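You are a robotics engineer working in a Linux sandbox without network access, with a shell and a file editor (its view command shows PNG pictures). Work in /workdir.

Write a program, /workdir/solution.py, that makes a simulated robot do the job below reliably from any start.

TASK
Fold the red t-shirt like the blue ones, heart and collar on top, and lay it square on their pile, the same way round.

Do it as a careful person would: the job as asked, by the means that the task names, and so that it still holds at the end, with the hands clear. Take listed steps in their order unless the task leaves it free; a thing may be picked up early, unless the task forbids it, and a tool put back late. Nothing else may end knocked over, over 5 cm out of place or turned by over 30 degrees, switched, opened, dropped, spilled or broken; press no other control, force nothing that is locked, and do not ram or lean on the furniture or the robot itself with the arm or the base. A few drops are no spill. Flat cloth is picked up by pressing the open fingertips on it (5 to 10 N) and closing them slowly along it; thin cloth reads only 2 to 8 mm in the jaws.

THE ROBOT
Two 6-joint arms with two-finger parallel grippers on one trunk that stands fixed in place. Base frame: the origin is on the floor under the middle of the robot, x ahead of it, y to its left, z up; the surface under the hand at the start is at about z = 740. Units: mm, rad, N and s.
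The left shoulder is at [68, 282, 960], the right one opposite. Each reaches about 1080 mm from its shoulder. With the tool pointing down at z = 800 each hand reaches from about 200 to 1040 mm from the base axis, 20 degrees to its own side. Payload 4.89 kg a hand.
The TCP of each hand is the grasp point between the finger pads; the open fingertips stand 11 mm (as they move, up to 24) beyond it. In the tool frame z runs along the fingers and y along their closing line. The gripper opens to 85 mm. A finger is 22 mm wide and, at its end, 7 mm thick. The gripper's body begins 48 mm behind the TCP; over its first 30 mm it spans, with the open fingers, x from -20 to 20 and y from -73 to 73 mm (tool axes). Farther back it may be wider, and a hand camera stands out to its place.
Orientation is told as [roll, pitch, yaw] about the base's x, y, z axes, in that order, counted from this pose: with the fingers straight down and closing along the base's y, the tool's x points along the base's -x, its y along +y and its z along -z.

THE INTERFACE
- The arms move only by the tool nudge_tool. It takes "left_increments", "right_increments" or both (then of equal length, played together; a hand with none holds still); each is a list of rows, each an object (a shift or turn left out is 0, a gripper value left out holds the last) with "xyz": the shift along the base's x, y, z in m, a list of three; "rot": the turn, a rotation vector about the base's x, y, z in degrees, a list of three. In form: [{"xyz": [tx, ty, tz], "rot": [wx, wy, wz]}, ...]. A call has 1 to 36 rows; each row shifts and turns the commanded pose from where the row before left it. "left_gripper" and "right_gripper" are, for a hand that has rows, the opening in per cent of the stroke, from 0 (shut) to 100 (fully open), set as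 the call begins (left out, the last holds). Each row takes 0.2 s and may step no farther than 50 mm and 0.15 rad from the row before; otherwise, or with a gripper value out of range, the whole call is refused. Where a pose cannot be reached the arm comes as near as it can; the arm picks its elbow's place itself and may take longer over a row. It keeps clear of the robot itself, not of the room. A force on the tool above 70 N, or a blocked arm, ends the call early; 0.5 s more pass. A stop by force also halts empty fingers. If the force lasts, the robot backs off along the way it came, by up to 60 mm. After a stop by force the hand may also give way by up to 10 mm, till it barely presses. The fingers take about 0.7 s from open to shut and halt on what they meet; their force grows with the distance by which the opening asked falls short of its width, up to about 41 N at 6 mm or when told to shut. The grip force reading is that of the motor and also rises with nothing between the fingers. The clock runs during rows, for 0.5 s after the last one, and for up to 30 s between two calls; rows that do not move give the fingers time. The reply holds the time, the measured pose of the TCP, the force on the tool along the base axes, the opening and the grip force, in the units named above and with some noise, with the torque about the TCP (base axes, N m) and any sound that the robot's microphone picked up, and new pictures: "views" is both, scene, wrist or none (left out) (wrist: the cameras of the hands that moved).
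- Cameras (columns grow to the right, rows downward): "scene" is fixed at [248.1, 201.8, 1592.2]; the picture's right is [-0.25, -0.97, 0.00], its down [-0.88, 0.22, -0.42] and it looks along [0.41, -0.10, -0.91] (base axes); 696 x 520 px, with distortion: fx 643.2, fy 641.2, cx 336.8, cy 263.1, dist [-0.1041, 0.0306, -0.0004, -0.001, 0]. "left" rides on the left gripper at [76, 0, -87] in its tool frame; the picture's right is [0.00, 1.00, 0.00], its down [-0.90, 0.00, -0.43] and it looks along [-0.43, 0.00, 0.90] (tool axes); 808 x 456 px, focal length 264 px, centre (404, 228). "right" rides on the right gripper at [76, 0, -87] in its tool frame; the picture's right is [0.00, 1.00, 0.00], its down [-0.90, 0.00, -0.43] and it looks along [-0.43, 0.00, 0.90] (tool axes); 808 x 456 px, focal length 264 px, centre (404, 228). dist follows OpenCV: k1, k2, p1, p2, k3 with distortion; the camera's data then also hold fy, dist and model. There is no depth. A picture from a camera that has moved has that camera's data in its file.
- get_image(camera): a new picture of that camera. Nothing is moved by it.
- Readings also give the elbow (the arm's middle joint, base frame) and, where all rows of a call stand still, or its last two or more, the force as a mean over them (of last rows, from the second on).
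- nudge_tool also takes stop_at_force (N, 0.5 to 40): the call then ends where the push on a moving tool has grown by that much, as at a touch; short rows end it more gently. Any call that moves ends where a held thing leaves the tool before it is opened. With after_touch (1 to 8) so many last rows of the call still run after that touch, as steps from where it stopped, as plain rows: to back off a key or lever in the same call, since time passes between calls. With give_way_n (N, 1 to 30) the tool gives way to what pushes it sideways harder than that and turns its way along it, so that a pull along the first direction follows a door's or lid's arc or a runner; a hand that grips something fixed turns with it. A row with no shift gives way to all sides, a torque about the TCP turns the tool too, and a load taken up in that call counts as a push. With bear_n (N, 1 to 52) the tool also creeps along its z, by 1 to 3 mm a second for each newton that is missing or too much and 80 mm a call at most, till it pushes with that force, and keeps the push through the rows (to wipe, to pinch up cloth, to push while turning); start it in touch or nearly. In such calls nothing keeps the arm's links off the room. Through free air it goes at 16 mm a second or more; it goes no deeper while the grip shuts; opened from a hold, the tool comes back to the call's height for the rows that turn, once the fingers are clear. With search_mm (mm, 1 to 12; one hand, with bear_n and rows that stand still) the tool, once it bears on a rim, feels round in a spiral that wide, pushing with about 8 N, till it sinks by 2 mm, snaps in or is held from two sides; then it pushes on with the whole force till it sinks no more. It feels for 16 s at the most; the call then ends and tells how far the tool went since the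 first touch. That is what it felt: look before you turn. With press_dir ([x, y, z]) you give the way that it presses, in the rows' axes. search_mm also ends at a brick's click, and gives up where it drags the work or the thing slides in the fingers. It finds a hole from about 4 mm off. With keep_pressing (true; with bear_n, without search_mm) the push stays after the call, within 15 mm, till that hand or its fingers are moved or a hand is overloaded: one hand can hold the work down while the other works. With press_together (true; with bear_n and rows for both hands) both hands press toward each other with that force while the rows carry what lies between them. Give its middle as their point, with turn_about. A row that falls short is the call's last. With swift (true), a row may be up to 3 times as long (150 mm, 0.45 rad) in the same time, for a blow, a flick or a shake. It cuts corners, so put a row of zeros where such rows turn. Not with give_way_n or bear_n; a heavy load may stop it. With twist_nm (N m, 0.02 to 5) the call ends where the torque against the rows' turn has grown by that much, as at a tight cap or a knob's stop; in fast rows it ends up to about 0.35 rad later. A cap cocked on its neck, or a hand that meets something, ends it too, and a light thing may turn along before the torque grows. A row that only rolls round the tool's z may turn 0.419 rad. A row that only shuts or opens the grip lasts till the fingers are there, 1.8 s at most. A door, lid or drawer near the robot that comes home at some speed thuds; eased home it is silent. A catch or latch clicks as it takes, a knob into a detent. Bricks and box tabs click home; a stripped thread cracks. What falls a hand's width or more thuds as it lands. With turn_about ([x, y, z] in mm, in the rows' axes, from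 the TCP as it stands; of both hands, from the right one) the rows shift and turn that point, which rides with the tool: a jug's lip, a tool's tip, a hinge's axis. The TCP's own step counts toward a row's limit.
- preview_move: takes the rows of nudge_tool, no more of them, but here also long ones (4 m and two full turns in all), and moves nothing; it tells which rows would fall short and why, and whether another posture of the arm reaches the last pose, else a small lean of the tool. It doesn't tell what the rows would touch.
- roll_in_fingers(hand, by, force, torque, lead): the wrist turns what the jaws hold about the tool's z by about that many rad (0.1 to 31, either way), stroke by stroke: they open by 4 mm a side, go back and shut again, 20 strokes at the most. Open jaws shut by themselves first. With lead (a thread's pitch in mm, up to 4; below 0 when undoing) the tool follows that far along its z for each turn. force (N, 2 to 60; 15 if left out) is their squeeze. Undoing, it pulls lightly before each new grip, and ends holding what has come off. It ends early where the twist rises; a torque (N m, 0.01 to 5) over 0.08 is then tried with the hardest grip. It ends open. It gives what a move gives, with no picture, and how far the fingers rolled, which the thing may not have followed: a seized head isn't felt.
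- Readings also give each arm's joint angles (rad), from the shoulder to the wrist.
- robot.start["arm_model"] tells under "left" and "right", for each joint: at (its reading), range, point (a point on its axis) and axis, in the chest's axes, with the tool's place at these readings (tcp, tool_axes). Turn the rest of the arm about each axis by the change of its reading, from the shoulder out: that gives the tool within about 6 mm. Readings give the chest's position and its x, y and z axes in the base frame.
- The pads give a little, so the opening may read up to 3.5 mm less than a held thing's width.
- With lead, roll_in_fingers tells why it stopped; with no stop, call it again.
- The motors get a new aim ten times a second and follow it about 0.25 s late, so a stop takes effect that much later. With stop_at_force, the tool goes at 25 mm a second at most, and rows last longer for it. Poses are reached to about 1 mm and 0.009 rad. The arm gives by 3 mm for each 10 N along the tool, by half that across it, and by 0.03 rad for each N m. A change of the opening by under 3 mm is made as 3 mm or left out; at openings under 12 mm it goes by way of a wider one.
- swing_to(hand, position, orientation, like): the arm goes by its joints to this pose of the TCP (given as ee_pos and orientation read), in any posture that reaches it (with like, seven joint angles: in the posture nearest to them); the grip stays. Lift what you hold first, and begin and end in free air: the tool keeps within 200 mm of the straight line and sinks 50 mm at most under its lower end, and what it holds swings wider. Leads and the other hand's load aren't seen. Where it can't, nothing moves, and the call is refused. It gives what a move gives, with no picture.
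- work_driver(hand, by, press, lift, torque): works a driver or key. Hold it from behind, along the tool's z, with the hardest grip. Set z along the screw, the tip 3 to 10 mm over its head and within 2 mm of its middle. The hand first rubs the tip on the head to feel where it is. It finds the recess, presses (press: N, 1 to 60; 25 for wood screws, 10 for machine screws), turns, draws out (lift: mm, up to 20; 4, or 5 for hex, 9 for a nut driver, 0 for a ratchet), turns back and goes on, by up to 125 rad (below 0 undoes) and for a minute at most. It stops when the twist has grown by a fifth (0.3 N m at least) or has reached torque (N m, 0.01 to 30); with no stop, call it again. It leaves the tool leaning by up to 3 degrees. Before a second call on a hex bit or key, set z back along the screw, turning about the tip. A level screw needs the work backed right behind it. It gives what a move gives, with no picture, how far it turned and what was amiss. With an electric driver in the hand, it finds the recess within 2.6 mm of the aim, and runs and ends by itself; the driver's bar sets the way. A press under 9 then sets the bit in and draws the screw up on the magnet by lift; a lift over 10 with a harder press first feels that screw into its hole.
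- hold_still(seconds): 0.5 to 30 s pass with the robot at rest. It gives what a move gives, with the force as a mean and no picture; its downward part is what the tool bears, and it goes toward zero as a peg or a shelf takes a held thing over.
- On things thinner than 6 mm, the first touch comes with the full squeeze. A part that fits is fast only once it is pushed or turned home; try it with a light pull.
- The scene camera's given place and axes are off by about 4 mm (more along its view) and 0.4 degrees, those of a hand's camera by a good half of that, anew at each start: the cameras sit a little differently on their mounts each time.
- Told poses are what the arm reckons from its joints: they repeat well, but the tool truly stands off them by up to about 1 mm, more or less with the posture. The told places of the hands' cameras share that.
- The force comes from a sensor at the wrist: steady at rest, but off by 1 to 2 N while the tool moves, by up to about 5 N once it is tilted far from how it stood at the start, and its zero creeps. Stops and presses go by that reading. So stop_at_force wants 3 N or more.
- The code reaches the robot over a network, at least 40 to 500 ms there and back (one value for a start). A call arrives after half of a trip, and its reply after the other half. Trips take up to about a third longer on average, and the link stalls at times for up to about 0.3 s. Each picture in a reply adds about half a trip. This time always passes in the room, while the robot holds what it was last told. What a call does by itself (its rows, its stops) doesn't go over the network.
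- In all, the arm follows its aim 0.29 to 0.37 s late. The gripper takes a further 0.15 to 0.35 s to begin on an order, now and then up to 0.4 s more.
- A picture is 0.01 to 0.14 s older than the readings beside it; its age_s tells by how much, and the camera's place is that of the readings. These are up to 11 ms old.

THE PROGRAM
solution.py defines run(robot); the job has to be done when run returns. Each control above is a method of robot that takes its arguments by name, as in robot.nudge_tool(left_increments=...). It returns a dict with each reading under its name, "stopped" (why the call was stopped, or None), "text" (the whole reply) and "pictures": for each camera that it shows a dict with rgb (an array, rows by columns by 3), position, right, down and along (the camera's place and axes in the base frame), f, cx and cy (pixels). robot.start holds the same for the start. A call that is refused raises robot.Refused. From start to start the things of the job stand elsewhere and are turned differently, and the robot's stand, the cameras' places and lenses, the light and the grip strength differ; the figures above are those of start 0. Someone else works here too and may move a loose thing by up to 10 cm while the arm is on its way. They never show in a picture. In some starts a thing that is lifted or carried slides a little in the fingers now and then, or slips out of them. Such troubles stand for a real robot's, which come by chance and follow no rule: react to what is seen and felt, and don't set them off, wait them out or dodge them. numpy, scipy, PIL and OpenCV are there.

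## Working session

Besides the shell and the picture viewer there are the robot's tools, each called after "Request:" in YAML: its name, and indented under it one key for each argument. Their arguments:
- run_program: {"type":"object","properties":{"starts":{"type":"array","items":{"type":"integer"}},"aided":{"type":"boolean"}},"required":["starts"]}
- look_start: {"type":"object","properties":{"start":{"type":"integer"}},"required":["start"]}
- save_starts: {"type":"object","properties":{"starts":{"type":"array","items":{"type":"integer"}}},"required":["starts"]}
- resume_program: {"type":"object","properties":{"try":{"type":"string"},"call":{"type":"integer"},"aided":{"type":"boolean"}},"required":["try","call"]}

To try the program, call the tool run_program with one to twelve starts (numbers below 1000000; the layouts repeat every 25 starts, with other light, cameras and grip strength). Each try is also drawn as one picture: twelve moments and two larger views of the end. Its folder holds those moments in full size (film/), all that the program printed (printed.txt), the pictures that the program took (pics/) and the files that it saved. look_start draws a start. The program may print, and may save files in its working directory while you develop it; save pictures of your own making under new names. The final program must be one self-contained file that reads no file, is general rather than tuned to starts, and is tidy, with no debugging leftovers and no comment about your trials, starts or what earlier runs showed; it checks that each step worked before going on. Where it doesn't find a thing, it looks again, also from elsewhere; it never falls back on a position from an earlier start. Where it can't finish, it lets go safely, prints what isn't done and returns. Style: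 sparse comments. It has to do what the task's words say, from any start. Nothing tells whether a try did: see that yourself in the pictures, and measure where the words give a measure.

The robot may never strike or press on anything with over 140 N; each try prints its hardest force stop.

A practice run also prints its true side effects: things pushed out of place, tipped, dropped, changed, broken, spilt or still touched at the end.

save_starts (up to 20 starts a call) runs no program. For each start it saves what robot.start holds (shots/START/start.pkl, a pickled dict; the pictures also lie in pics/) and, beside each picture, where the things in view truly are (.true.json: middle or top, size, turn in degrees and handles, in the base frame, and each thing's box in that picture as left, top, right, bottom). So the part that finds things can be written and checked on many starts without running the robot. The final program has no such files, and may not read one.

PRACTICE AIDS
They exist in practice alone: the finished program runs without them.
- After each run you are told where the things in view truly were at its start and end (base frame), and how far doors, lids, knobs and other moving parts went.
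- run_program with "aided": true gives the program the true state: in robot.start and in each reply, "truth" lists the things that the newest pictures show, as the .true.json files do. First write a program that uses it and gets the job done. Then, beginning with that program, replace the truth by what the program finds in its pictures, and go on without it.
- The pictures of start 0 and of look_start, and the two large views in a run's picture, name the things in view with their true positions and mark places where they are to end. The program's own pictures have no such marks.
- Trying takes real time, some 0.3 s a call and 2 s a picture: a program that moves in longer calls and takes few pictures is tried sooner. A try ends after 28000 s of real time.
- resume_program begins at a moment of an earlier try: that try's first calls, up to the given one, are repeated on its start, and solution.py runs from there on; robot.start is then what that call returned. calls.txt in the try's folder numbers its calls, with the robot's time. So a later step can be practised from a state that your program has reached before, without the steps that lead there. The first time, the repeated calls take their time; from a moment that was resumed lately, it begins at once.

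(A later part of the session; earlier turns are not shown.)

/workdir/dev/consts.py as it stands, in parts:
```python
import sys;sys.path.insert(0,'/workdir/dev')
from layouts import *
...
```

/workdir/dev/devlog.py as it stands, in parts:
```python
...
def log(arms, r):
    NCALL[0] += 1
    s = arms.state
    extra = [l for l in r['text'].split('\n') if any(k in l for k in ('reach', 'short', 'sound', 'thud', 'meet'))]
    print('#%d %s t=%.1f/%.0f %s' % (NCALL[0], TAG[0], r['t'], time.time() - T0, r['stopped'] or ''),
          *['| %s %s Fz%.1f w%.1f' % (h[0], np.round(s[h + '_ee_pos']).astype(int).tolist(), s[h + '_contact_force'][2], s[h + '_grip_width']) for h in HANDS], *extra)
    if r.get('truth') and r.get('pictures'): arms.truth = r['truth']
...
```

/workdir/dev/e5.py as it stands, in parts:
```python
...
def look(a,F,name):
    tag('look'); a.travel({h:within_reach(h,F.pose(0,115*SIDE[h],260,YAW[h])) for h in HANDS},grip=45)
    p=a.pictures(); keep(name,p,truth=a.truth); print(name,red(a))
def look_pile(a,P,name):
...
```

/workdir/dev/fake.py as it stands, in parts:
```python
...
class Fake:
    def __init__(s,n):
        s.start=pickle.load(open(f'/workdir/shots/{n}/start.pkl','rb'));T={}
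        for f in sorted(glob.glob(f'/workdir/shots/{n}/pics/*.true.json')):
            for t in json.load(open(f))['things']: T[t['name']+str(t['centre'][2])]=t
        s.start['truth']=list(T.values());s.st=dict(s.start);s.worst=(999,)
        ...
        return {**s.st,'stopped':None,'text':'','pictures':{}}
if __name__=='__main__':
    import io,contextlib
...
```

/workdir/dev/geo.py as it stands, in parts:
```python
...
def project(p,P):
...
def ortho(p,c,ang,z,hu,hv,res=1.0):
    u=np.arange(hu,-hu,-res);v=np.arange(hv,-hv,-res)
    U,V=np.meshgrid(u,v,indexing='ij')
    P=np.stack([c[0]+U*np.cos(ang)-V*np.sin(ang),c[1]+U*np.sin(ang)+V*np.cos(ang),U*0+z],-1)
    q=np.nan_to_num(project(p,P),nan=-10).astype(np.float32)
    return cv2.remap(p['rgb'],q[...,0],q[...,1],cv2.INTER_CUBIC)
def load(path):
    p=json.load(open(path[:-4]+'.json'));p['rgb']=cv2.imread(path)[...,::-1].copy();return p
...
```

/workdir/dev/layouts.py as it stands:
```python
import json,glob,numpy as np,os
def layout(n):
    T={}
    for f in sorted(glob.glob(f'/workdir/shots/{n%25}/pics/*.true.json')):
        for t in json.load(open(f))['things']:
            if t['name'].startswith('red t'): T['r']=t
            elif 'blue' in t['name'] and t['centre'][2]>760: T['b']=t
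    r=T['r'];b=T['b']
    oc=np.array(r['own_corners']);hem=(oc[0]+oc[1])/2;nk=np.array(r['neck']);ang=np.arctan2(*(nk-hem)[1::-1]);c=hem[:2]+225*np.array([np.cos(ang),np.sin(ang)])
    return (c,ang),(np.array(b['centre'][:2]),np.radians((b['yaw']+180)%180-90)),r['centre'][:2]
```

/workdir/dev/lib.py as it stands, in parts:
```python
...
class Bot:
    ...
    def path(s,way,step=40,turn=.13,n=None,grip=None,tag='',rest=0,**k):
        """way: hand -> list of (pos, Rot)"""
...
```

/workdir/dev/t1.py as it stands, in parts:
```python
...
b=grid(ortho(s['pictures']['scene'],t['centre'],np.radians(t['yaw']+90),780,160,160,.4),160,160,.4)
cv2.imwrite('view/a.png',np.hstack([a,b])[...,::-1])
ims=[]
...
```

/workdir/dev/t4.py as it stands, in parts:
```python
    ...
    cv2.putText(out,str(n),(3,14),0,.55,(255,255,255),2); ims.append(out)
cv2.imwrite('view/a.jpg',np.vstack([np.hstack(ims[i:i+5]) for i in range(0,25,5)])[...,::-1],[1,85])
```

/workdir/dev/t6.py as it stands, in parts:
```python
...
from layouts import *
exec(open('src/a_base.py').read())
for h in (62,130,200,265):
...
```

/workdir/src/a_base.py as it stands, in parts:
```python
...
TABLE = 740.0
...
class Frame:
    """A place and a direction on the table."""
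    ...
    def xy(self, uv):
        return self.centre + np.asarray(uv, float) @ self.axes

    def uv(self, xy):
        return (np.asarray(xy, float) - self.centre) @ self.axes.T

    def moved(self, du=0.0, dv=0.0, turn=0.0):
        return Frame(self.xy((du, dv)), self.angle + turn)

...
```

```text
truly, at the start (base frame, mm): red t-shirt middle [700.0, -63.0, 742.0], its own corners (two of the hem, then the upper outer ends) [[459.0, 88.0, 742.0], [480.0, -244.0, 742.0], [831.0, -308.0, 743.0], [798.0, 196.0, 743.0]], the middle of its top edge [903.0, -51.0, 742.0], 100% lying open; folded blue t-shirt middle [593.0, -377.0, 771.0], turned -90.0 degrees; folded blue t-shirt middle [603.0, -374.0, 750.0], turned -93.0 degrees
truly, at the end (base frame, mm): red t-shirt middle [581.0, -370.0, 796.0], its own corners (two of the hem, then the upper outer ends) [[667.0, -297.0, 792.0], [650.0, -421.0, 798.0], [649.0, -332.0, 801.0], [615.0, -335.0, 809.0]], the middle of its top edge [693.0, -375.0, 783.0], 29% lying open; folded blue t-shirt middle [593.0, -377.0, 771.0], turned -90.0 degrees; folded blue t-shirt middle [603.0, -374.0, 750.0], turned -93.0 degrees
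.0, 753.0], [885.0, 294.0, 749.0]], 'top_z': 766.0, 'own_corners': [[469.0, 215.0, 742.0], [472.0, 176.0, 741.0], [805.0, 266.0, 746.0], [803.0, 257.0, 751.0]], 'lies_open': 0.5, 'neck': [898.0, 209.0, 742.0]}
strip frame (689, 199) at 2.8 deg
#35 hover3 t=74.4/619  | l [678, 276, 863] Fz1.2 w42.8 | r [686, 128, 864] Fz0.3 w42.8
#36 hover3 t=75.4/622  | l [679, 276, 863] Fz0.9 w42.8 | r [686, 128, 864] Fz-0.5 w42.8
#37 hover3 t=76.9/627  | l [679, 260, 774] Fz0.7 w42.8 | r [686, 143, 775] Fz0.0 w42.8
#38 f3pinch t=78.7/645  | l [679, 259, 768] Fz4.7 w42.8 | r [686, 143, 766] Fz7.4 w42.8
#39 f3pinch t=84.9/782  | l [680, 258, 770] Fz6.8 w6.8 | r [685, 143, 768] Fz7.1 w7.2
#40 lift3 t=88.4/853  | l [678, 262, 1040] Fz0.2 w6.5 | r [685, 140, 1041] Fz-0.4 w6.8
#41 lift3 t=89.4/867  | l [678, 262, 1040] Fz0.0 w6.5 | r [685, 140, 1040] Fz-0.8 w6.8
short 0
#42 carry t=95.2/950  | l [706, -309, 1042] Fz0.2 w6.5 | r [711, -436, 1044] Fz-0.1 w6.8
#43 carry t=96.6/967  | l [707, -309, 1042] Fz0.2 w6.5 | r [711, -435, 1044] Fz-0.3 w6.8
#44 carry t=97.6/980  | l [707, -309, 1042] Fz0.2 w6.5 | r [711, -435, 1044] Fz-0.1 w6.8
#45 lay3 t=102.8/1088  | l [494, -313, 826] Fz1.3 w6.5 | r [495, -435, 827] Fz0.3 w6.8
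#46 lay3 t=103.8/1110  | l [494, -313, 826] Fz1.7 w6.5 | r [495, -435, 827] Fz0.9 w6.8
#47 lay3 t=105.4/1132  | l [494, -313, 826] Fz1.1 w23.2 | r [495, -435, 826] Fz-0.3 w23.6
#48 leave3 t=107.2/1146  | l [486, -264, 942] Fz0.3 w23.2 | r [487, -436, 945] Fz-0.5 w23.6
#49 lookpile t=110.6/1148  | l [561, 260, 1005] Fz0.6 w23.2 | r [594, -317, 1054] Fz-0.2 w23.6
#50 lookpile t=111.6/1152  | l [561, 259, 1005] Fz0.3 w23.2 | r [594, -317, 1054] Fz-0.3 w23.6
end [{'name': 'red t-shirt', 'centre': [581.0, -370.0, 796.0], 'corners': [[483.0, -290.0, 798.0], [487.0, -460.0, 801.0], [691.0, -474.0, 797.0], [679.0, -269.0, 798.0]], 'top_z': 821.0, 'own_corners': [[667.0, -297.0, 792.0], [650.0, -421.0, 798.0], [649.0, -332.0, 801.0], [615.0, -335.0, 809.0]], 'lies_open': 0.29, 'neck': [693.0, -375.0, 783.0]}, {'name': 'folded blue t-shirt', 'centre': [593.0, -377.0, 771.0], 'size': [189.0, 229.0, 21.0], 'yaw': -90.0, 'tilt': 0, 'foot_top_z': [761.0, 782.0]}, {'name': 'folded blue t-shirt', 'centre': [603.0, -374.0, 750.0], 'size': [189.0, 229.0, 21.0], 'yaw': -93.0, 'tilt': 0, 'foot_top_z': [738.0, 762.0]}]
END 17 corners [[-110.0, 87.0], [-106.0, -83.0], [98.0, -97.0], [86.0, 108.0]] neck [100.   2.] own [[74.0, 80.0], [57.0, -44.0], [56.0, 45.0], [22.0, 42.0]] top 821.0

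start 23: the program ran to its end; ended at 105 s after 44 calls; force stops 0; side effects: none; picture: runs/008_start23/film.png
truly, at the start (base frame, mm): red t-shirt middle [675.0, 61.0, 742.0], its own corners (two of the hem, then the upper outer ends) [[447.0, 232.0, 742.0], [440.0, -101.0, 742.0], [785.0, -194.0, 743.0], [795.0, 311.0, 743.0]], the middle of its top edge [878.0, 57.0, 742.0], 100% lying open; folded blue t-shirt middle [678.0, -422.0, 771.0], turned -56.0 degrees; folded blue t-shirt middle [683.0, -417.0, 750.0], turned -59.0 degrees
truly, at the end (base frame, mm): red t-shirt middle [662.0, -423.0, 794.0], its own corners (two of the hem, then the upper outer ends) [[709.0, -347.0, 786.0], [787.0, -434.0, 784.0], [688.0, -347.0, 801.0], [712.0, -403.0, 787.0]], the middle of its top edge [760.0, -367.0, 783.0], 30% lying open; folded blue t-shirt middle [678.0, -422.0, 771.0], turned -56.0 degrees; folded blue t-shirt middle [683.0, -417.0, 750.0], turned -59.0 degrees
 [892.0, 20.0, 745.0], [864.0, 175.0, 742.0]], 'top_z': 764.0, 'own_corners': [[453.0, 116.0, 742.0], [443.0, 68.0, 742.0], [784.0, 164.0, 746.0], [796.0, 36.0, 741.0]], 'lies_open': 0.51, 'neck': [876.0, 71.0, 742.0]}
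strip frame (667, 79) at -2.1 deg
#29 hover3 t=69.4/728  | l [663, 158, 865] Fz0.3 w42.5 | r [658, 4, 864] Fz0.3 w43.2
#30 hover3 t=70.3/731  | l [663, 158, 864] Fz0.1 w42.5 | r [658, 4, 864] Fz0.2 w43.2
#31 hover3 t=71.8/737  | l [662, 143, 775] Fz0.6 w42.5 | r [658, 19, 775] Fz0.1 w43.2
#32 f3pinch t=73.5/767  | l [663, 142, 767] Fz6.5 w42.5 | r [658, 20, 766] Fz7.5 w43.2
#33 f3pinch t=79.7/920  | l [663, 141, 769] Fz6.8 w8.0 | r [658, 20, 768] Fz6.9 w8.0
#34 lift3 t=83.1/989  | l [662, 145, 1040] Fz-0.8 w7.2 | r [657, 16, 1041] Fz-0.7 w7.5
#35 lift3 t=84.0/1002  | l [662, 145, 1040] Fz-1.0 w7.2 | r [657, 16, 1041] Fz-0.6 w7.5
short 0
#36 carry t=88.9/1079  | l [733, -295, 1041] Fz-0.2 w7.2 | r [810, -407, 1044] Fz0.1 w6.8
#37 carry t=90.3/1099  | l [733, -295, 1041] Fz-0.3 w7.2 | r [810, -407, 1044] Fz-0.5 w6.8
#38 carry t=91.2/1114  | l [733, -295, 1041] Fz-0.3 w7.2 | r [810, -407, 1044] Fz-0.2 w6.8
#39 lay3 t=96.3/1190  | l [558, -419, 825] Fz0.5 w6.8 | r [631, -528, 827] Fz0.0 w6.8
#40 lay3 t=97.2/1210  | l [558, -419, 825] Fz0.2 w6.8 | r [631, -528, 827] Fz0.5 w6.8
#41 lay3 t=98.7/1230  | l [558, -419, 825] Fz0.2 w24.0 | r [631, -528, 827] Fz0.4 w24.0
#42 leave3 t=100.4/1242  | l [525, -383, 941] Fz0.2 w24.0 | r [624, -532, 945] Fz-0.4 w24.0
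#43 lookpile t=104.2/1244  | l [559, 260, 1004] Fz0.1 w24.0 | r [643, -372, 1054] Fz-0.6 w24.0
#44 lookpile t=105.1/1247  | l [560, 261, 1004] Fz0.3 w24.0 | r [643, -372, 1054] Fz-0.2 w24.0
end [{'name': 'red t-shirt', 'centre': [662.0, -423.0, 794.0], 'corners': [[535.0, -411.0, 798.0], [629.0, -540.0, 802.0], [804.0, -445.0, 786.0], [684.0, -281.0, 781.0]], 'top_z': 820.0, 'own_corners': [[709.0, -347.0, 786.0], [787.0, -434.0, 784.0], [688.0, -347.0, 801.0], [712.0, -403.0, 787.0]], 'lies_open': 0.3, 'neck': [760.0, -367.0, 783.0]}, {'name': 'folded blue t-shirt', 'centre': [678.0, -422.0, 771.0], 'size': [189.0, 229.0, 21.0], 'yaw': -56.0, 'tilt': 0, 'foot_top_z': [761.0, 782.0]}, {'name': 'folded blue t-shirt', 'centre': [683.0, -417.0, 750.0], 'size': [189.0, 229.0, 21.0], 'yaw': -59.0, 'tilt': 0, 'foot_top_z': [738.0, 762.0]}]
END 23 corners [[-112.0, 89.0], [-107.0, -70.0], [92.0, -90.0], [84.0, 114.0]] neck [99. -0.] own [[68.0, 45.0], [84.0, -71.0], [50.0, 57.0], [39.0, -3.0]] top 820.0
```

```bash
cd /workdir && ls runs/008_start0 && cat > dev/ends.py <<'E'
import sys,glob,re;sys.path.insert(0,'/workdir/dev')
from geo import *
from layouts import *
def sheet(run,name='end',cam='right',cols=6,res=1.0,z=797,out='view/a.jpg'):
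    ims=[]
    for d in sorted(glob.glob(f'runs/{run}_start*'),key=lambda d:int(d.split('start')[1])):
        n=int(d.split('start')[1]);fs=sorted(glob.glob(f'{d}/k_{name}*.pkl'))
        if not fs: ims.append(np.zeros((int(np.ceil(320/res)),int(np.ceil(300/res)),3),np.uint8)); cv2.putText(ims[-1],str(n),(4,16),0,.6,(255,255,255),2); continue
        k=pickle.load(open(fs[-1],'rb'));c,a=k.get('frame') or layout(n)[1]
        im=ortho(k['pictures'][cam],c,a,z,160,150,res); im=np.clip(255*(im/255.*1.25)**.8,0,255).astype(np.uint8)
        px=lambda u,v:(int((150-v)/res),int((160-u)/res))
        cv2.rectangle(im,px(114.5,94.5),px(-114.5,-94.5),(0,255,0),1); cv2.rectangle(im,px(139.5,119.5),px(-139.5,-119.5),(255,255,0),1)
        cv2.putText(im,str(n),(4,16),0,.6,(255,255,255),2); ims.append(im)
    while len(ims)%cols: ims.append(ims[0]*0)
    cv2.imwrite(out,np.vstack([np.hstack(ims[i:i+cols]) for i in range(0,len(ims),cols)])[...,::-1],[1,88])
if __name__=='__main__': sheet(sys.argv[1],*sys.argv[2:])
E
python3 dev/ends.py 008
```

```text
calls.txt
film
film.png
k_end.pkl
k_f1hover.pkl
k_f1pinch.pkl
k_f1top.pkl
k_f2hover.pkl
k_f2pinch.pkl
k_f2top.pkl
k_f3hover.pkl
k_f3laid.pkl
k_f3over.pkl
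k_f3pinch.pkl
k_f3top.pkl
k_flat.pkl
k_half.pkl
k_pile.pkl
k_strip.pkl
pics
printed.txt
solution.py
```

View /workdir/view/a.jpg

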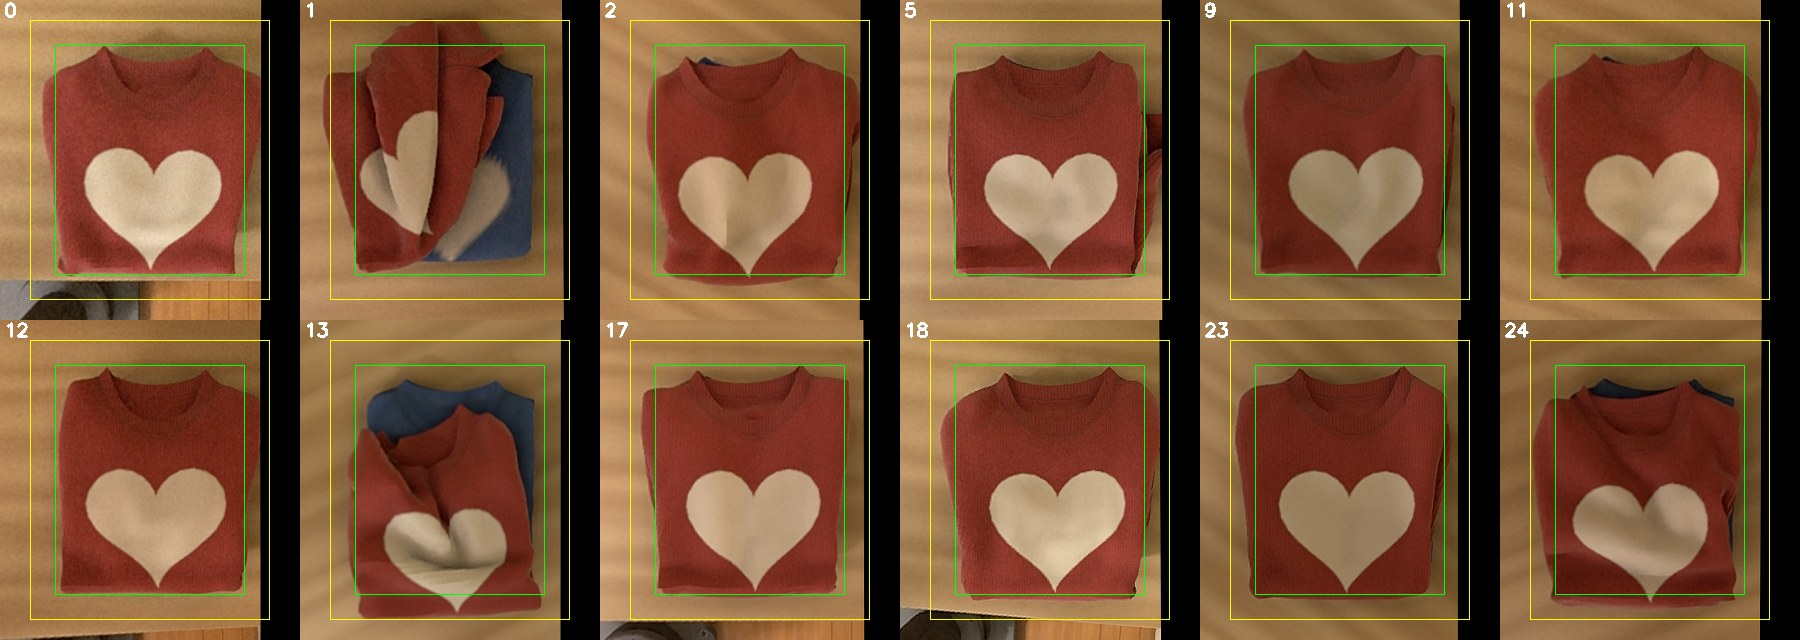

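```bash
cd /workdir && cat > dev/hang.py <<'E'
import sys,glob;sys.path.insert(0,'/workdir/dev')
from geo import *
run,name=sys.argv[1:3];ims=[]
for d in sorted(glob.glob(f'runs/{run}_start*'),key=lambda d:int(d.split('start')[1])):
    n=d.split('start')[1]
    try:k=pickle.load(open(f'{d}/k_{name}.pkl','rb'))
    except: continue
    for h in ('left','right'):
        c=k['pictures'][h]['rgb'][95:285,334:474]; c=cv2.resize(c,(224,304),interpolation=cv2.INTER_CUBIC); c=np.clip(255*(c/255.*1.3)**.7,0,255).astype(np.uint8)
        cv2.putText(c,n+h[0],(4,16),0,.6,(0,80,0),2); ims.append(c)
while len(ims)%8: ims.append(ims[0]*0)
cv2.imwrite('view/a.jpg',np.vstack([np.hstack(ims[i:i+8]) for i in range(0,len(ims),8)])[...,::-1],[1,85])
E
python3 dev/hang.py 008 f3top
```

```text
(no output)
```

View /workdir/view/a.jpg

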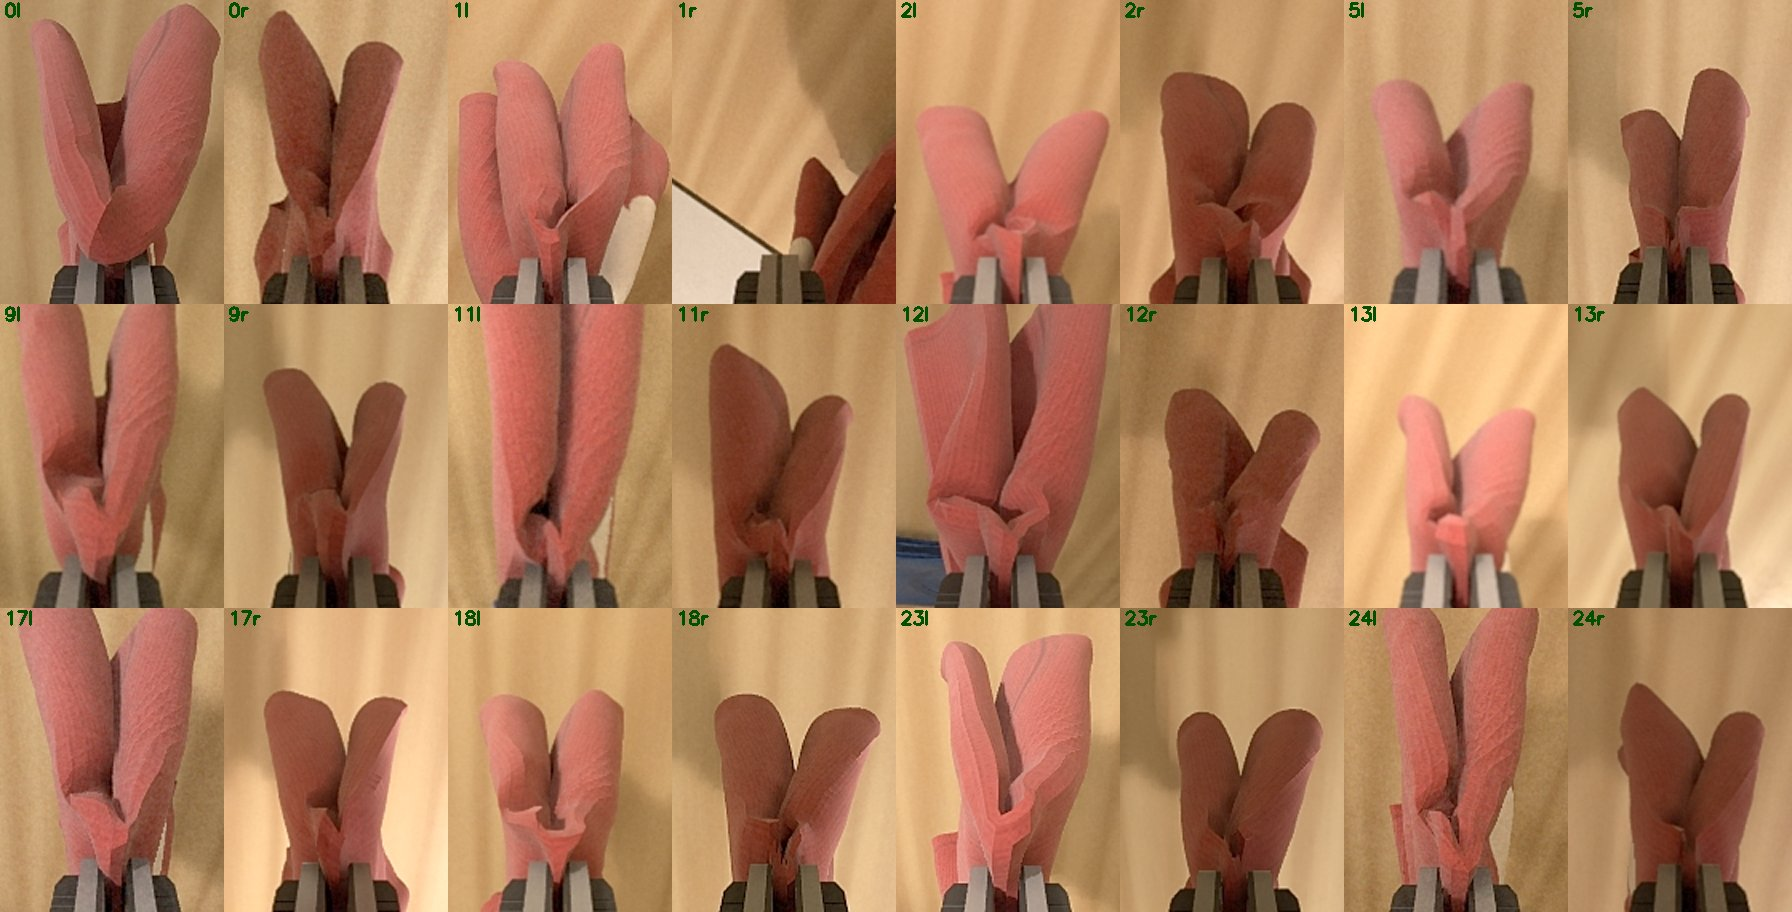

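```bash
cd /workdir && for s in 1 17; do grep -vE "^(flat|half|strip|pile|end) " runs/008_start$s/printed.txt | sed -E 's/(right|left) hand out of reach, approached as far as the arm can/\1 SHORT/; s/\(1 is at the shoulder\)//; s/ Fz[-0-9.]+//g' | cut -c1-210 | sed -n '4,26p' | grep -vE "pinch"; done
```

```text
plan (729, 93) at 3.4 deg (738, 345) at 27.4 deg (160, 24, 'left') -31.991951433970485
#3 hover t=9.8/16  | l [903, 188, 863] w38.4 | r [517, 156, 864] w38.1
#4 hover t=10.9/20  | l [903, 188, 864] w38.4 | r [517, 156, 864] w38.1
#5 hover t=12.8/28  | l [904, 183, 770] w38.4 | r [516, 161, 770] w38.1
#8 lift t=23.3/229  | l [945, 340, 938] w3.6 | r [601, 150, 938] w3.6
#9 lift t=25.4/274  | l [945, 340, 938] w3.6 | r [601, 150, 938] w3.6
#10 lay t=29.7/349  | l [859, 506, 776] w3.6 | r [511, 326, 776] w3.6
#11 lay t=31.3/371  | l [859, 506, 776] w18.9 | r [511, 326, 776] w18.3
#12 leave t=32.6/389  | l [851, 521, 807] w18.9 | r [505, 335, 796] w18.3 right SHORT: row 2 (row 2: joint 3 at its end ; short by 14.0 mm and 0.0 rad)
#13 leave t=34.6/397  | l [857, 511, 863] w18.9 | r [513, 321, 864] w18.3
#14 look t=38.3/400  | l [685, 446, 1024] w38.7 | r [783, 235, 1021] w38.4
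#15 look t=39.5/405  | l [685, 447, 1024] w38.7 | r [783, 236, 1021] w38.4
plan (728, 361) at 27.3 deg (728, 361) at 27.3 deg (0, 0, 'left') -13.718541305101894
#16 hover t=43.5/410  | l [922, 377, 864] w38.7 | r [583, 190, 864] w38.4
#17 hover t=44.7/412  | l [922, 377, 863] w38.7 | r [583, 190, 864] w38.4
#18 hover t=46.6/420  | l [925, 373, 770] w38.7 | r [580, 194, 770] w38.4
#21 lift t=56.0/584  | l [839, 542, 937] w3.6 | r [496, 353, 938] w3.6
#22 lift t=57.1/594  | l [839, 542, 937] w3.6 | r [496, 353, 938] w3.6
#23 lay t=61.4/643  | l [931, 366, 776] w3.6 | r [582, 186, 776] w3.6
plan (694, -64) at 3.6 deg (694, 195) at 3.6 deg (260, 0, 'left') -48.64914363679168
#3 hover t=9.3/15  | l [869, 32, 863] w38.9 | r [481, -2, 863] w37.9
#4 hover t=10.3/18  | l [868, 32, 863] w38.9 | r [481, -2, 864] w37.9
#5 hover t=11.8/23  | l [869, 27, 770] w38.9 | r [482, 3, 770] w37.9
#8 lift t=21.2/190  | l [882, 108, 937] w3.6 | r [490, 72, 938] w3.6
#9 lift t=22.1/204  | l [882, 108, 937] w3.6 | r [490, 72, 938] w3.6
#10 lay t=26.4/276  | l [870, 301, 772] w3.6 | r [479, 270, 778] w3.6 right SHORT: row 16 (row 16: joint 3 at its end ; short by 9.0 mm and 0.052 rad)
#11 lay t=27.8/294  | l [870, 301, 772] w18.8 | r [479, 269, 779] w18.4
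#12 leave t=28.8/306  | l [869, 312, 788] w18.8 | r [478, 269, 780] w18.4 right SHORT: row 1 (row 1: joint 3 at its end ; short by 19.0 mm and 0.035 rad)
#13 leave t=29.8/317  | l [868, 317, 801] w18.8 | r [478, 274, 788] w18.4 right SHORT: row 1 (row 1: joint 3 at its end ; short by 12.0 mm and 0.017 rad)
#14 leave t=31.1/330  | l [869, 317, 822] w18.8 | r [477, 283, 807] w18.4 right SHORT: row 2 (row 2: the arm would meet the other arm; short by 17.0 mm and 0.07 rad)
#15 leave t=32.7/332  | l [870, 306, 847] w18.8 | r [478, 280, 841] w18.4 right SHORT: row 4 (row 4: the arm would meet the other arm; short by 9.0 mm and 0.105 rad)
#16 leave t=34.0/334  | l [870, 300, 863] w18.8 | r [480, 265, 863] w18.4
#17 look t=37.5/337  | l [687, 310, 1024] w38.9 | r [701, 80, 1025] w38.4
#18 look t=38.5/340  | l [687, 310, 1024] w38.9 | r [701, 80, 1025] w38.4
plan (691, 213) at 3.9 deg (691, 213) at 3.9 deg (0, 0, 'left') -32.11083468979302
#19 hover t=42.3/344  | l [876, 150, 864] w38.9 | r [489, 114, 864] w38.4
#20 hover t=43.3/346  | l [875, 150, 864] w38.9 | r [490, 114, 863] w38.4
#21 hover t=44.8/350  | l [877, 145, 770] w38.9 | r [489, 119, 770] w38.4
```

```bash
cd /workdir && cat > dev/t7.py <<'E'
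import sys,glob;sys.path.insert(0,'/workdir/dev')
from geo import *
from layouts import *
exec(open('src/a_base.py').read())
def samp(p,F,pts,z):
    q=project(p,np.c_[F.xy(pts),np.full(len(pts),z)]);H,W=p['rgb'].shape[:2]
    ok=np.isfinite(q).all(1)&(q[:,0]>2)&(q[:,0]<W-3)&(q[:,1]>2)&(q[:,1]<H-3);q=q[ok].round().astype(int)
    return cv2.blur(p['rgb'],(3,3))[q[:,1],q[:,0]].astype(float)
g=lambda u0,u1,v0,v1:np.stack(np.meshgrid(np.linspace(u0,u1,14),np.linspace(v0,v1,14)),-1).reshape(-1,2)
cols={'red':(0,0,255),'wood':(0,160,200),'heart':(0,200,0),'blue':(255,0,0)}
pl=np.full((700,900,3),255,np.uint8);R={k:[] for k in cols}
def add(p,F,P,flat=True):
    for k,(Fm,pts,z) in {'red':(F,g(-200,-30,-140,140),742),'wood':(F,np.r_[g(-200,-30,-230,-195),g(-200,-30,195,230)],740),'heart':(F,g(45,75,-30,30),742),'blue':(P,g(20,80,-65,65),782)}.items():
        c=samp(p,Fm,pts,z)
        if len(c)<100: continue
        L=np.log(c+4);a=L[:,0]-L[:,1];b=L[:,2]-L[:,1]
        R[k].append([np.median(a),np.median(b),np.median(c[:,1])])
        cv2.circle(pl,(int(400+300*np.median(a)),int(350-300*np.median(b))),3,cols[k],-1)
for n in range(25):
    s=pickle.load(open(f'shots/{n}/start.pkl','rb'));F,P=[Frame(*x) for x in layout(n)[:2]]
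    for p in s['pictures'].values(): add(p,F,P)
for d in glob.glob('runs/008_*'):
    n=int(d.split('start')[1]);F,P=[Frame(*x) for x in layout(n)[:2]]
    for p in pickle.load(open(d+'/k_flat.pkl','rb'))['pictures'].values(): add(p,F,P)
for x in np.arange(-1.2,1.7,.2): cv2.line(pl,(int(400+300*x),0),(int(400+300*x),700),(200,200,200));cv2.putText(pl,'%.1f'%x,(int(400+300*x),690),0,.4,(0,0,0))
for x in np.arange(-1,1.1,.2): cv2.line(pl,(0,int(350-300*x)),(900,int(350-300*x)),(200,200,200));cv2.putText(pl,'%.1f'%x,(0,int(350-300*x)),0,.4,(0,0,0))
cv2.imwrite('view/a.jpg',pl)
for k in R: print(k,len(R[k]),np.percentile(R[k],[2,50,98],axis=0).round(2).tolist())
E
python3 dev/t7.py; python3 - <<'E'
import pickle,cv2,numpy as np
d='/workdir/runs/008_start9/'
ims=[]
for n,c in (('flat','left'),('flat','right'),('half','left'),('strip','right'),('f1hover','left'),('f1hover','right'),('f1pinch','left'),('f1pinch','right'),('pile','right'),('f3over','left'),('f3over','right'),('f3hover','right')):
    im=cv2.resize(pickle.load(open(d+f'k_{n}.pkl','rb'))['pictures'][c]['rgb'],(448,253),interpolation=cv2.INTER_AREA);cv2.putText(im,n+' '+c,(4,16),0,.6,(0,255,0),2);ims.append(im)
cv2.imwrite('/workdir/view/s.jpg',np.vstack([np.hstack(ims[i:i+4]) for i in range(0,12,4)])[...,::-1])
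E
```

```text
red 108 [[0.93, -0.29, 30.0], [1.04, -0.23, 35.75], [1.1, -0.16, 53.86]]
wood 107 [[0.23, -0.54, 60.16], [0.31, -0.49, 94.5], [0.36, -0.35, 130.4]]
heart 111 [[0.09, -0.26, 124.2], [0.15, -0.21, 148.0], [0.2, -0.14, 201.2]]
blue 75 [[-0.23, -0.31, 22.64], [-0.14, 0.2, 33.5], [0.22, 0.31, 71.24]]
```

View /workdir/view/a.jpg

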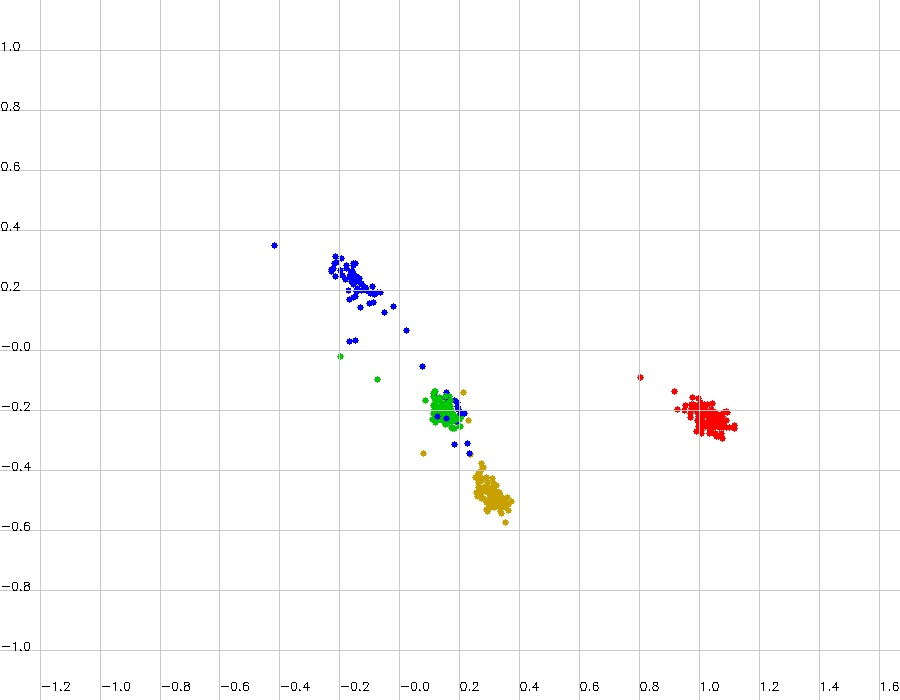

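View /workdir/view/s.jpg

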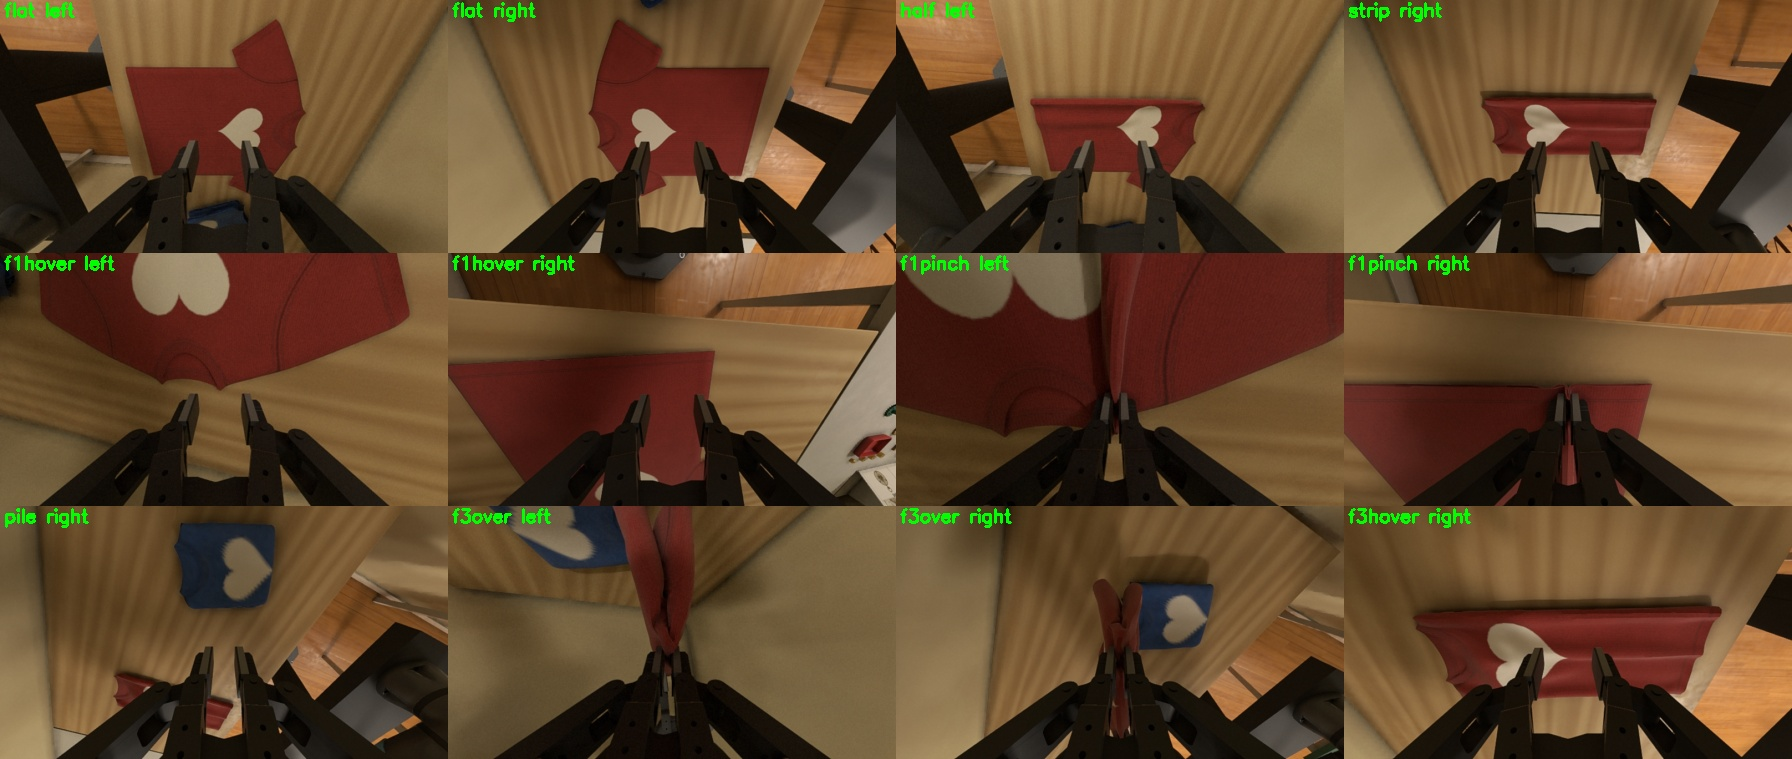

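```bash
cd /workdir && cat > src/c_eyes.py <<'E'
# ---------------------------------------------------------------- seeing

OTHER, WOOD, RED, BLUE, CREAM = range(5)


class View:
    """A picture, its pixels sorted by colour against the colour of the table."""

    def __init__(self, picture):
        self.picture = picture
        self.place = np.array(picture['position'], float)
        self.axes = np.array([picture[k] for k in ('right', 'down', 'along')], float)
        self.matrix = np.array([[picture['f'], 0, picture['cx']],
                                [0, picture.get('fy') or picture['f'], picture['cy']], [0, 0, 1]], float)
        dist = picture.get('dist')
        self.dist = np.zeros(5) if dist is None else np.array(dist, float)
        level = np.log(cv2.GaussianBlur(picture['rgb'][..., :3].astype(np.float32), (0, 0), 0.9) + 4)
        warm, cool, light = level[..., 0] - level[..., 1], level[..., 2] - level[..., 1], level[..., 1]
        wood = np.array([0.31, -0.49, 4.6])
        for width in (0.2, 0.12):
            near = np.hypot(warm - wood[0], cool - wood[1]) < width
            if near.mean() > 0.02:
                wood = np.array([np.median(channel[near]) for channel in (warm, cool, light)])
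        warm, cool, light = warm - wood[0], cool - wood[1], light - wood[2]
        self.kinds = np.zeros(warm.shape, np.uint8)
        self.kinds[(warm < 0.1) & (warm > -0.35) & (cool > 0.13) & (cool < 0.45) & (light > -0.25)] = CREAM
        self.kinds[(warm > -0.12) & (warm < 0.4) & (cool < 0.13) & (cool > -0.4) & (light > -1.5)] = WOOD
        self.kinds[(warm > 0.22) & (warm + cool > 0.42)] = RED
        self.kinds[(cool - warm > 0.72) & (light < -0.3)] = BLUE

    def kinds_at(self, xy, height):
        """The kinds seen at places on a level plane."""
        rays = np.concatenate([xy, np.full(xy.shape[:-1] + (1,), TABLE + height)], axis=-1) - self.place
        x, y, z = np.moveaxis(rays @ self.axes.T, -1, 0)
        ahead = z > 0.4 * np.hypot(x, y)
        x, y = x / np.where(ahead, z, np.inf), y / np.where(ahead, z, np.inf)
        k1, k2, p1, p2, k3 = self.dist
        r2 = x * x + y * y
        gain = 1 + r2 * (k1 + r2 * (k2 + r2 * k3))
        x, y = x * gain + 2 * p1 * x * y + p2 * (r2 + 2 * x * x), y * gain + p1 * (r2 + 2 * y * y) + 2 * p2 * x * y
        column = np.rint(self.matrix[0, 0] * x + self.matrix[0, 2]).astype(int)
        row = np.rint(self.matrix[1, 1] * y + self.matrix[1, 2]).astype(int)
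        rows, columns = self.kinds.shape
        seen = ahead & (column >= 0) & (column < columns) & (row >= 0) & (row < rows)
        if self.dist.any():
            seen &= r2 < 1.0
        return np.where(seen, self.kinds[row.clip(0, rows - 1), column.clip(0, columns - 1)], OTHER)

    def border(self, inner, outer, height):
        """Places on a level plane at which the kind inner ends against the kind outer."""
        inside = cv2.morphologyEx((self.kinds == inner).astype(np.uint8), cv2.MORPH_OPEN, np.ones((3, 3)))
        beside = cv2.blur((self.kinds == outer).astype(np.float32), (11, 11)) > 0.15
        pixels = []
        for axis in (0, 1):
            row, column = np.nonzero((inside != np.roll(inside, -1, axis)) & beside)
            keep = (row < inside.shape[0] - 1) & (column < inside.shape[1] - 1)
            pixels.append(np.stack([column + 0.5 * axis, row + 0.5 * (1 - axis)], axis=1)[keep])
        pixels = np.concatenate(pixels)
        if not len(pixels):
            return pixels
        flat = cv2.undistortPoints(pixels[:, None], self.matrix, self.dist)[:, 0]
        rays = np.c_[flat, np.ones(len(flat))] @ self.axes
        rays = rays[rays[:, 2] < -0.35 * np.linalg.norm(rays, axis=1)]
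        return self.place[:2] + rays[:, :2] * ((TABLE + height - self.place[2]) / rays[:, 2:])


E
cat > dev/t8.py <<'E'
import sys,glob,pickle;sys.path.insert(0,'/workdir/dev')
from layouts import *
exec(open('src/a_base.py').read()+open('src/c_eyes.py').read())
res=.8;N=720
im=np.full((N,N*3,3),255,np.uint8)
def dots(k,uv,col):
    q=np.c_[k*N+N/2-uv[:,1]/res,N/2-uv[:,0]/res].round().astype(int);ok=(q[:,0]>=k*N)&(q[:,0]<(k+1)*N)&(q[:,1]>=0)&(q[:,1]<N);q=q[ok]
    im[q[:,1],q[:,0]]=(im[q[:,1],q[:,0]]*.6+np.array(col)*.4).astype(np.uint8)
for d in glob.glob('runs/008_*'):
    n=int(d.split('start')[1]);F,P=[Frame(*x) for x in layout(n)[:2]]
    L=lambda k:pickle.load(open(d+f'/k_{k}.pkl','rb'))
    for c in ('left','right'):
        v=View(L('flat')['pictures'][c]);dots(0,F.uv(v.border(RED,WOOD,2)),(0,0,200));dots(0,F.uv(v.border(RED,CREAM,3)),(0,130,0))
    v=View(L('pile')['pictures']['right']);dots(1,P.uv(v.border(BLUE,WOOD,30)),(200,0,0));dots(1,P.uv(v.border(CREAM,BLUE,42)),(0,130,0))
    t=[t for t in L('half')['truth'] if t['name'].startswith('red t')][0]; oc=np.array(t['own_corners']); nk=np.array(t['neck']); dd=nk[:2]-oc[1,:2]
    G=Frame(nk,np.arctan2(dd[1],dd[0])-np.arctan2(166,434)).moved(-209)
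    for c in ('left','right'):
        v=View(L('half')['pictures'][c]);dots(2,G.uv(v.border(RED,WOOD,4)),(0,0,200) if c=='left' else (200,0,200));dots(2,G.uv(v.border(RED,CREAM,8)),(0,130,0))
for k in range(3):
    for x in range(-250,251,50):
        c=int(k*N+N/2-x/res);r=int(N/2-x/res);ov=im.copy();cv2.line(ov,(c,0),(c,N),(150,150,150));cv2.line(ov,(k*N,r),(k*N+N,r),(150,150,150));im=np.minimum(im,(ov*.4+im*.6).astype(np.uint8));cv2.putText(im,str(x),(c,10),0,.35,0);cv2.putText(im,str(x),(k*N,r),0,.35,0)
cv2.imwrite('view/a.png',im)
E
python3 dev/t8.py
```

```text
(no output)
```

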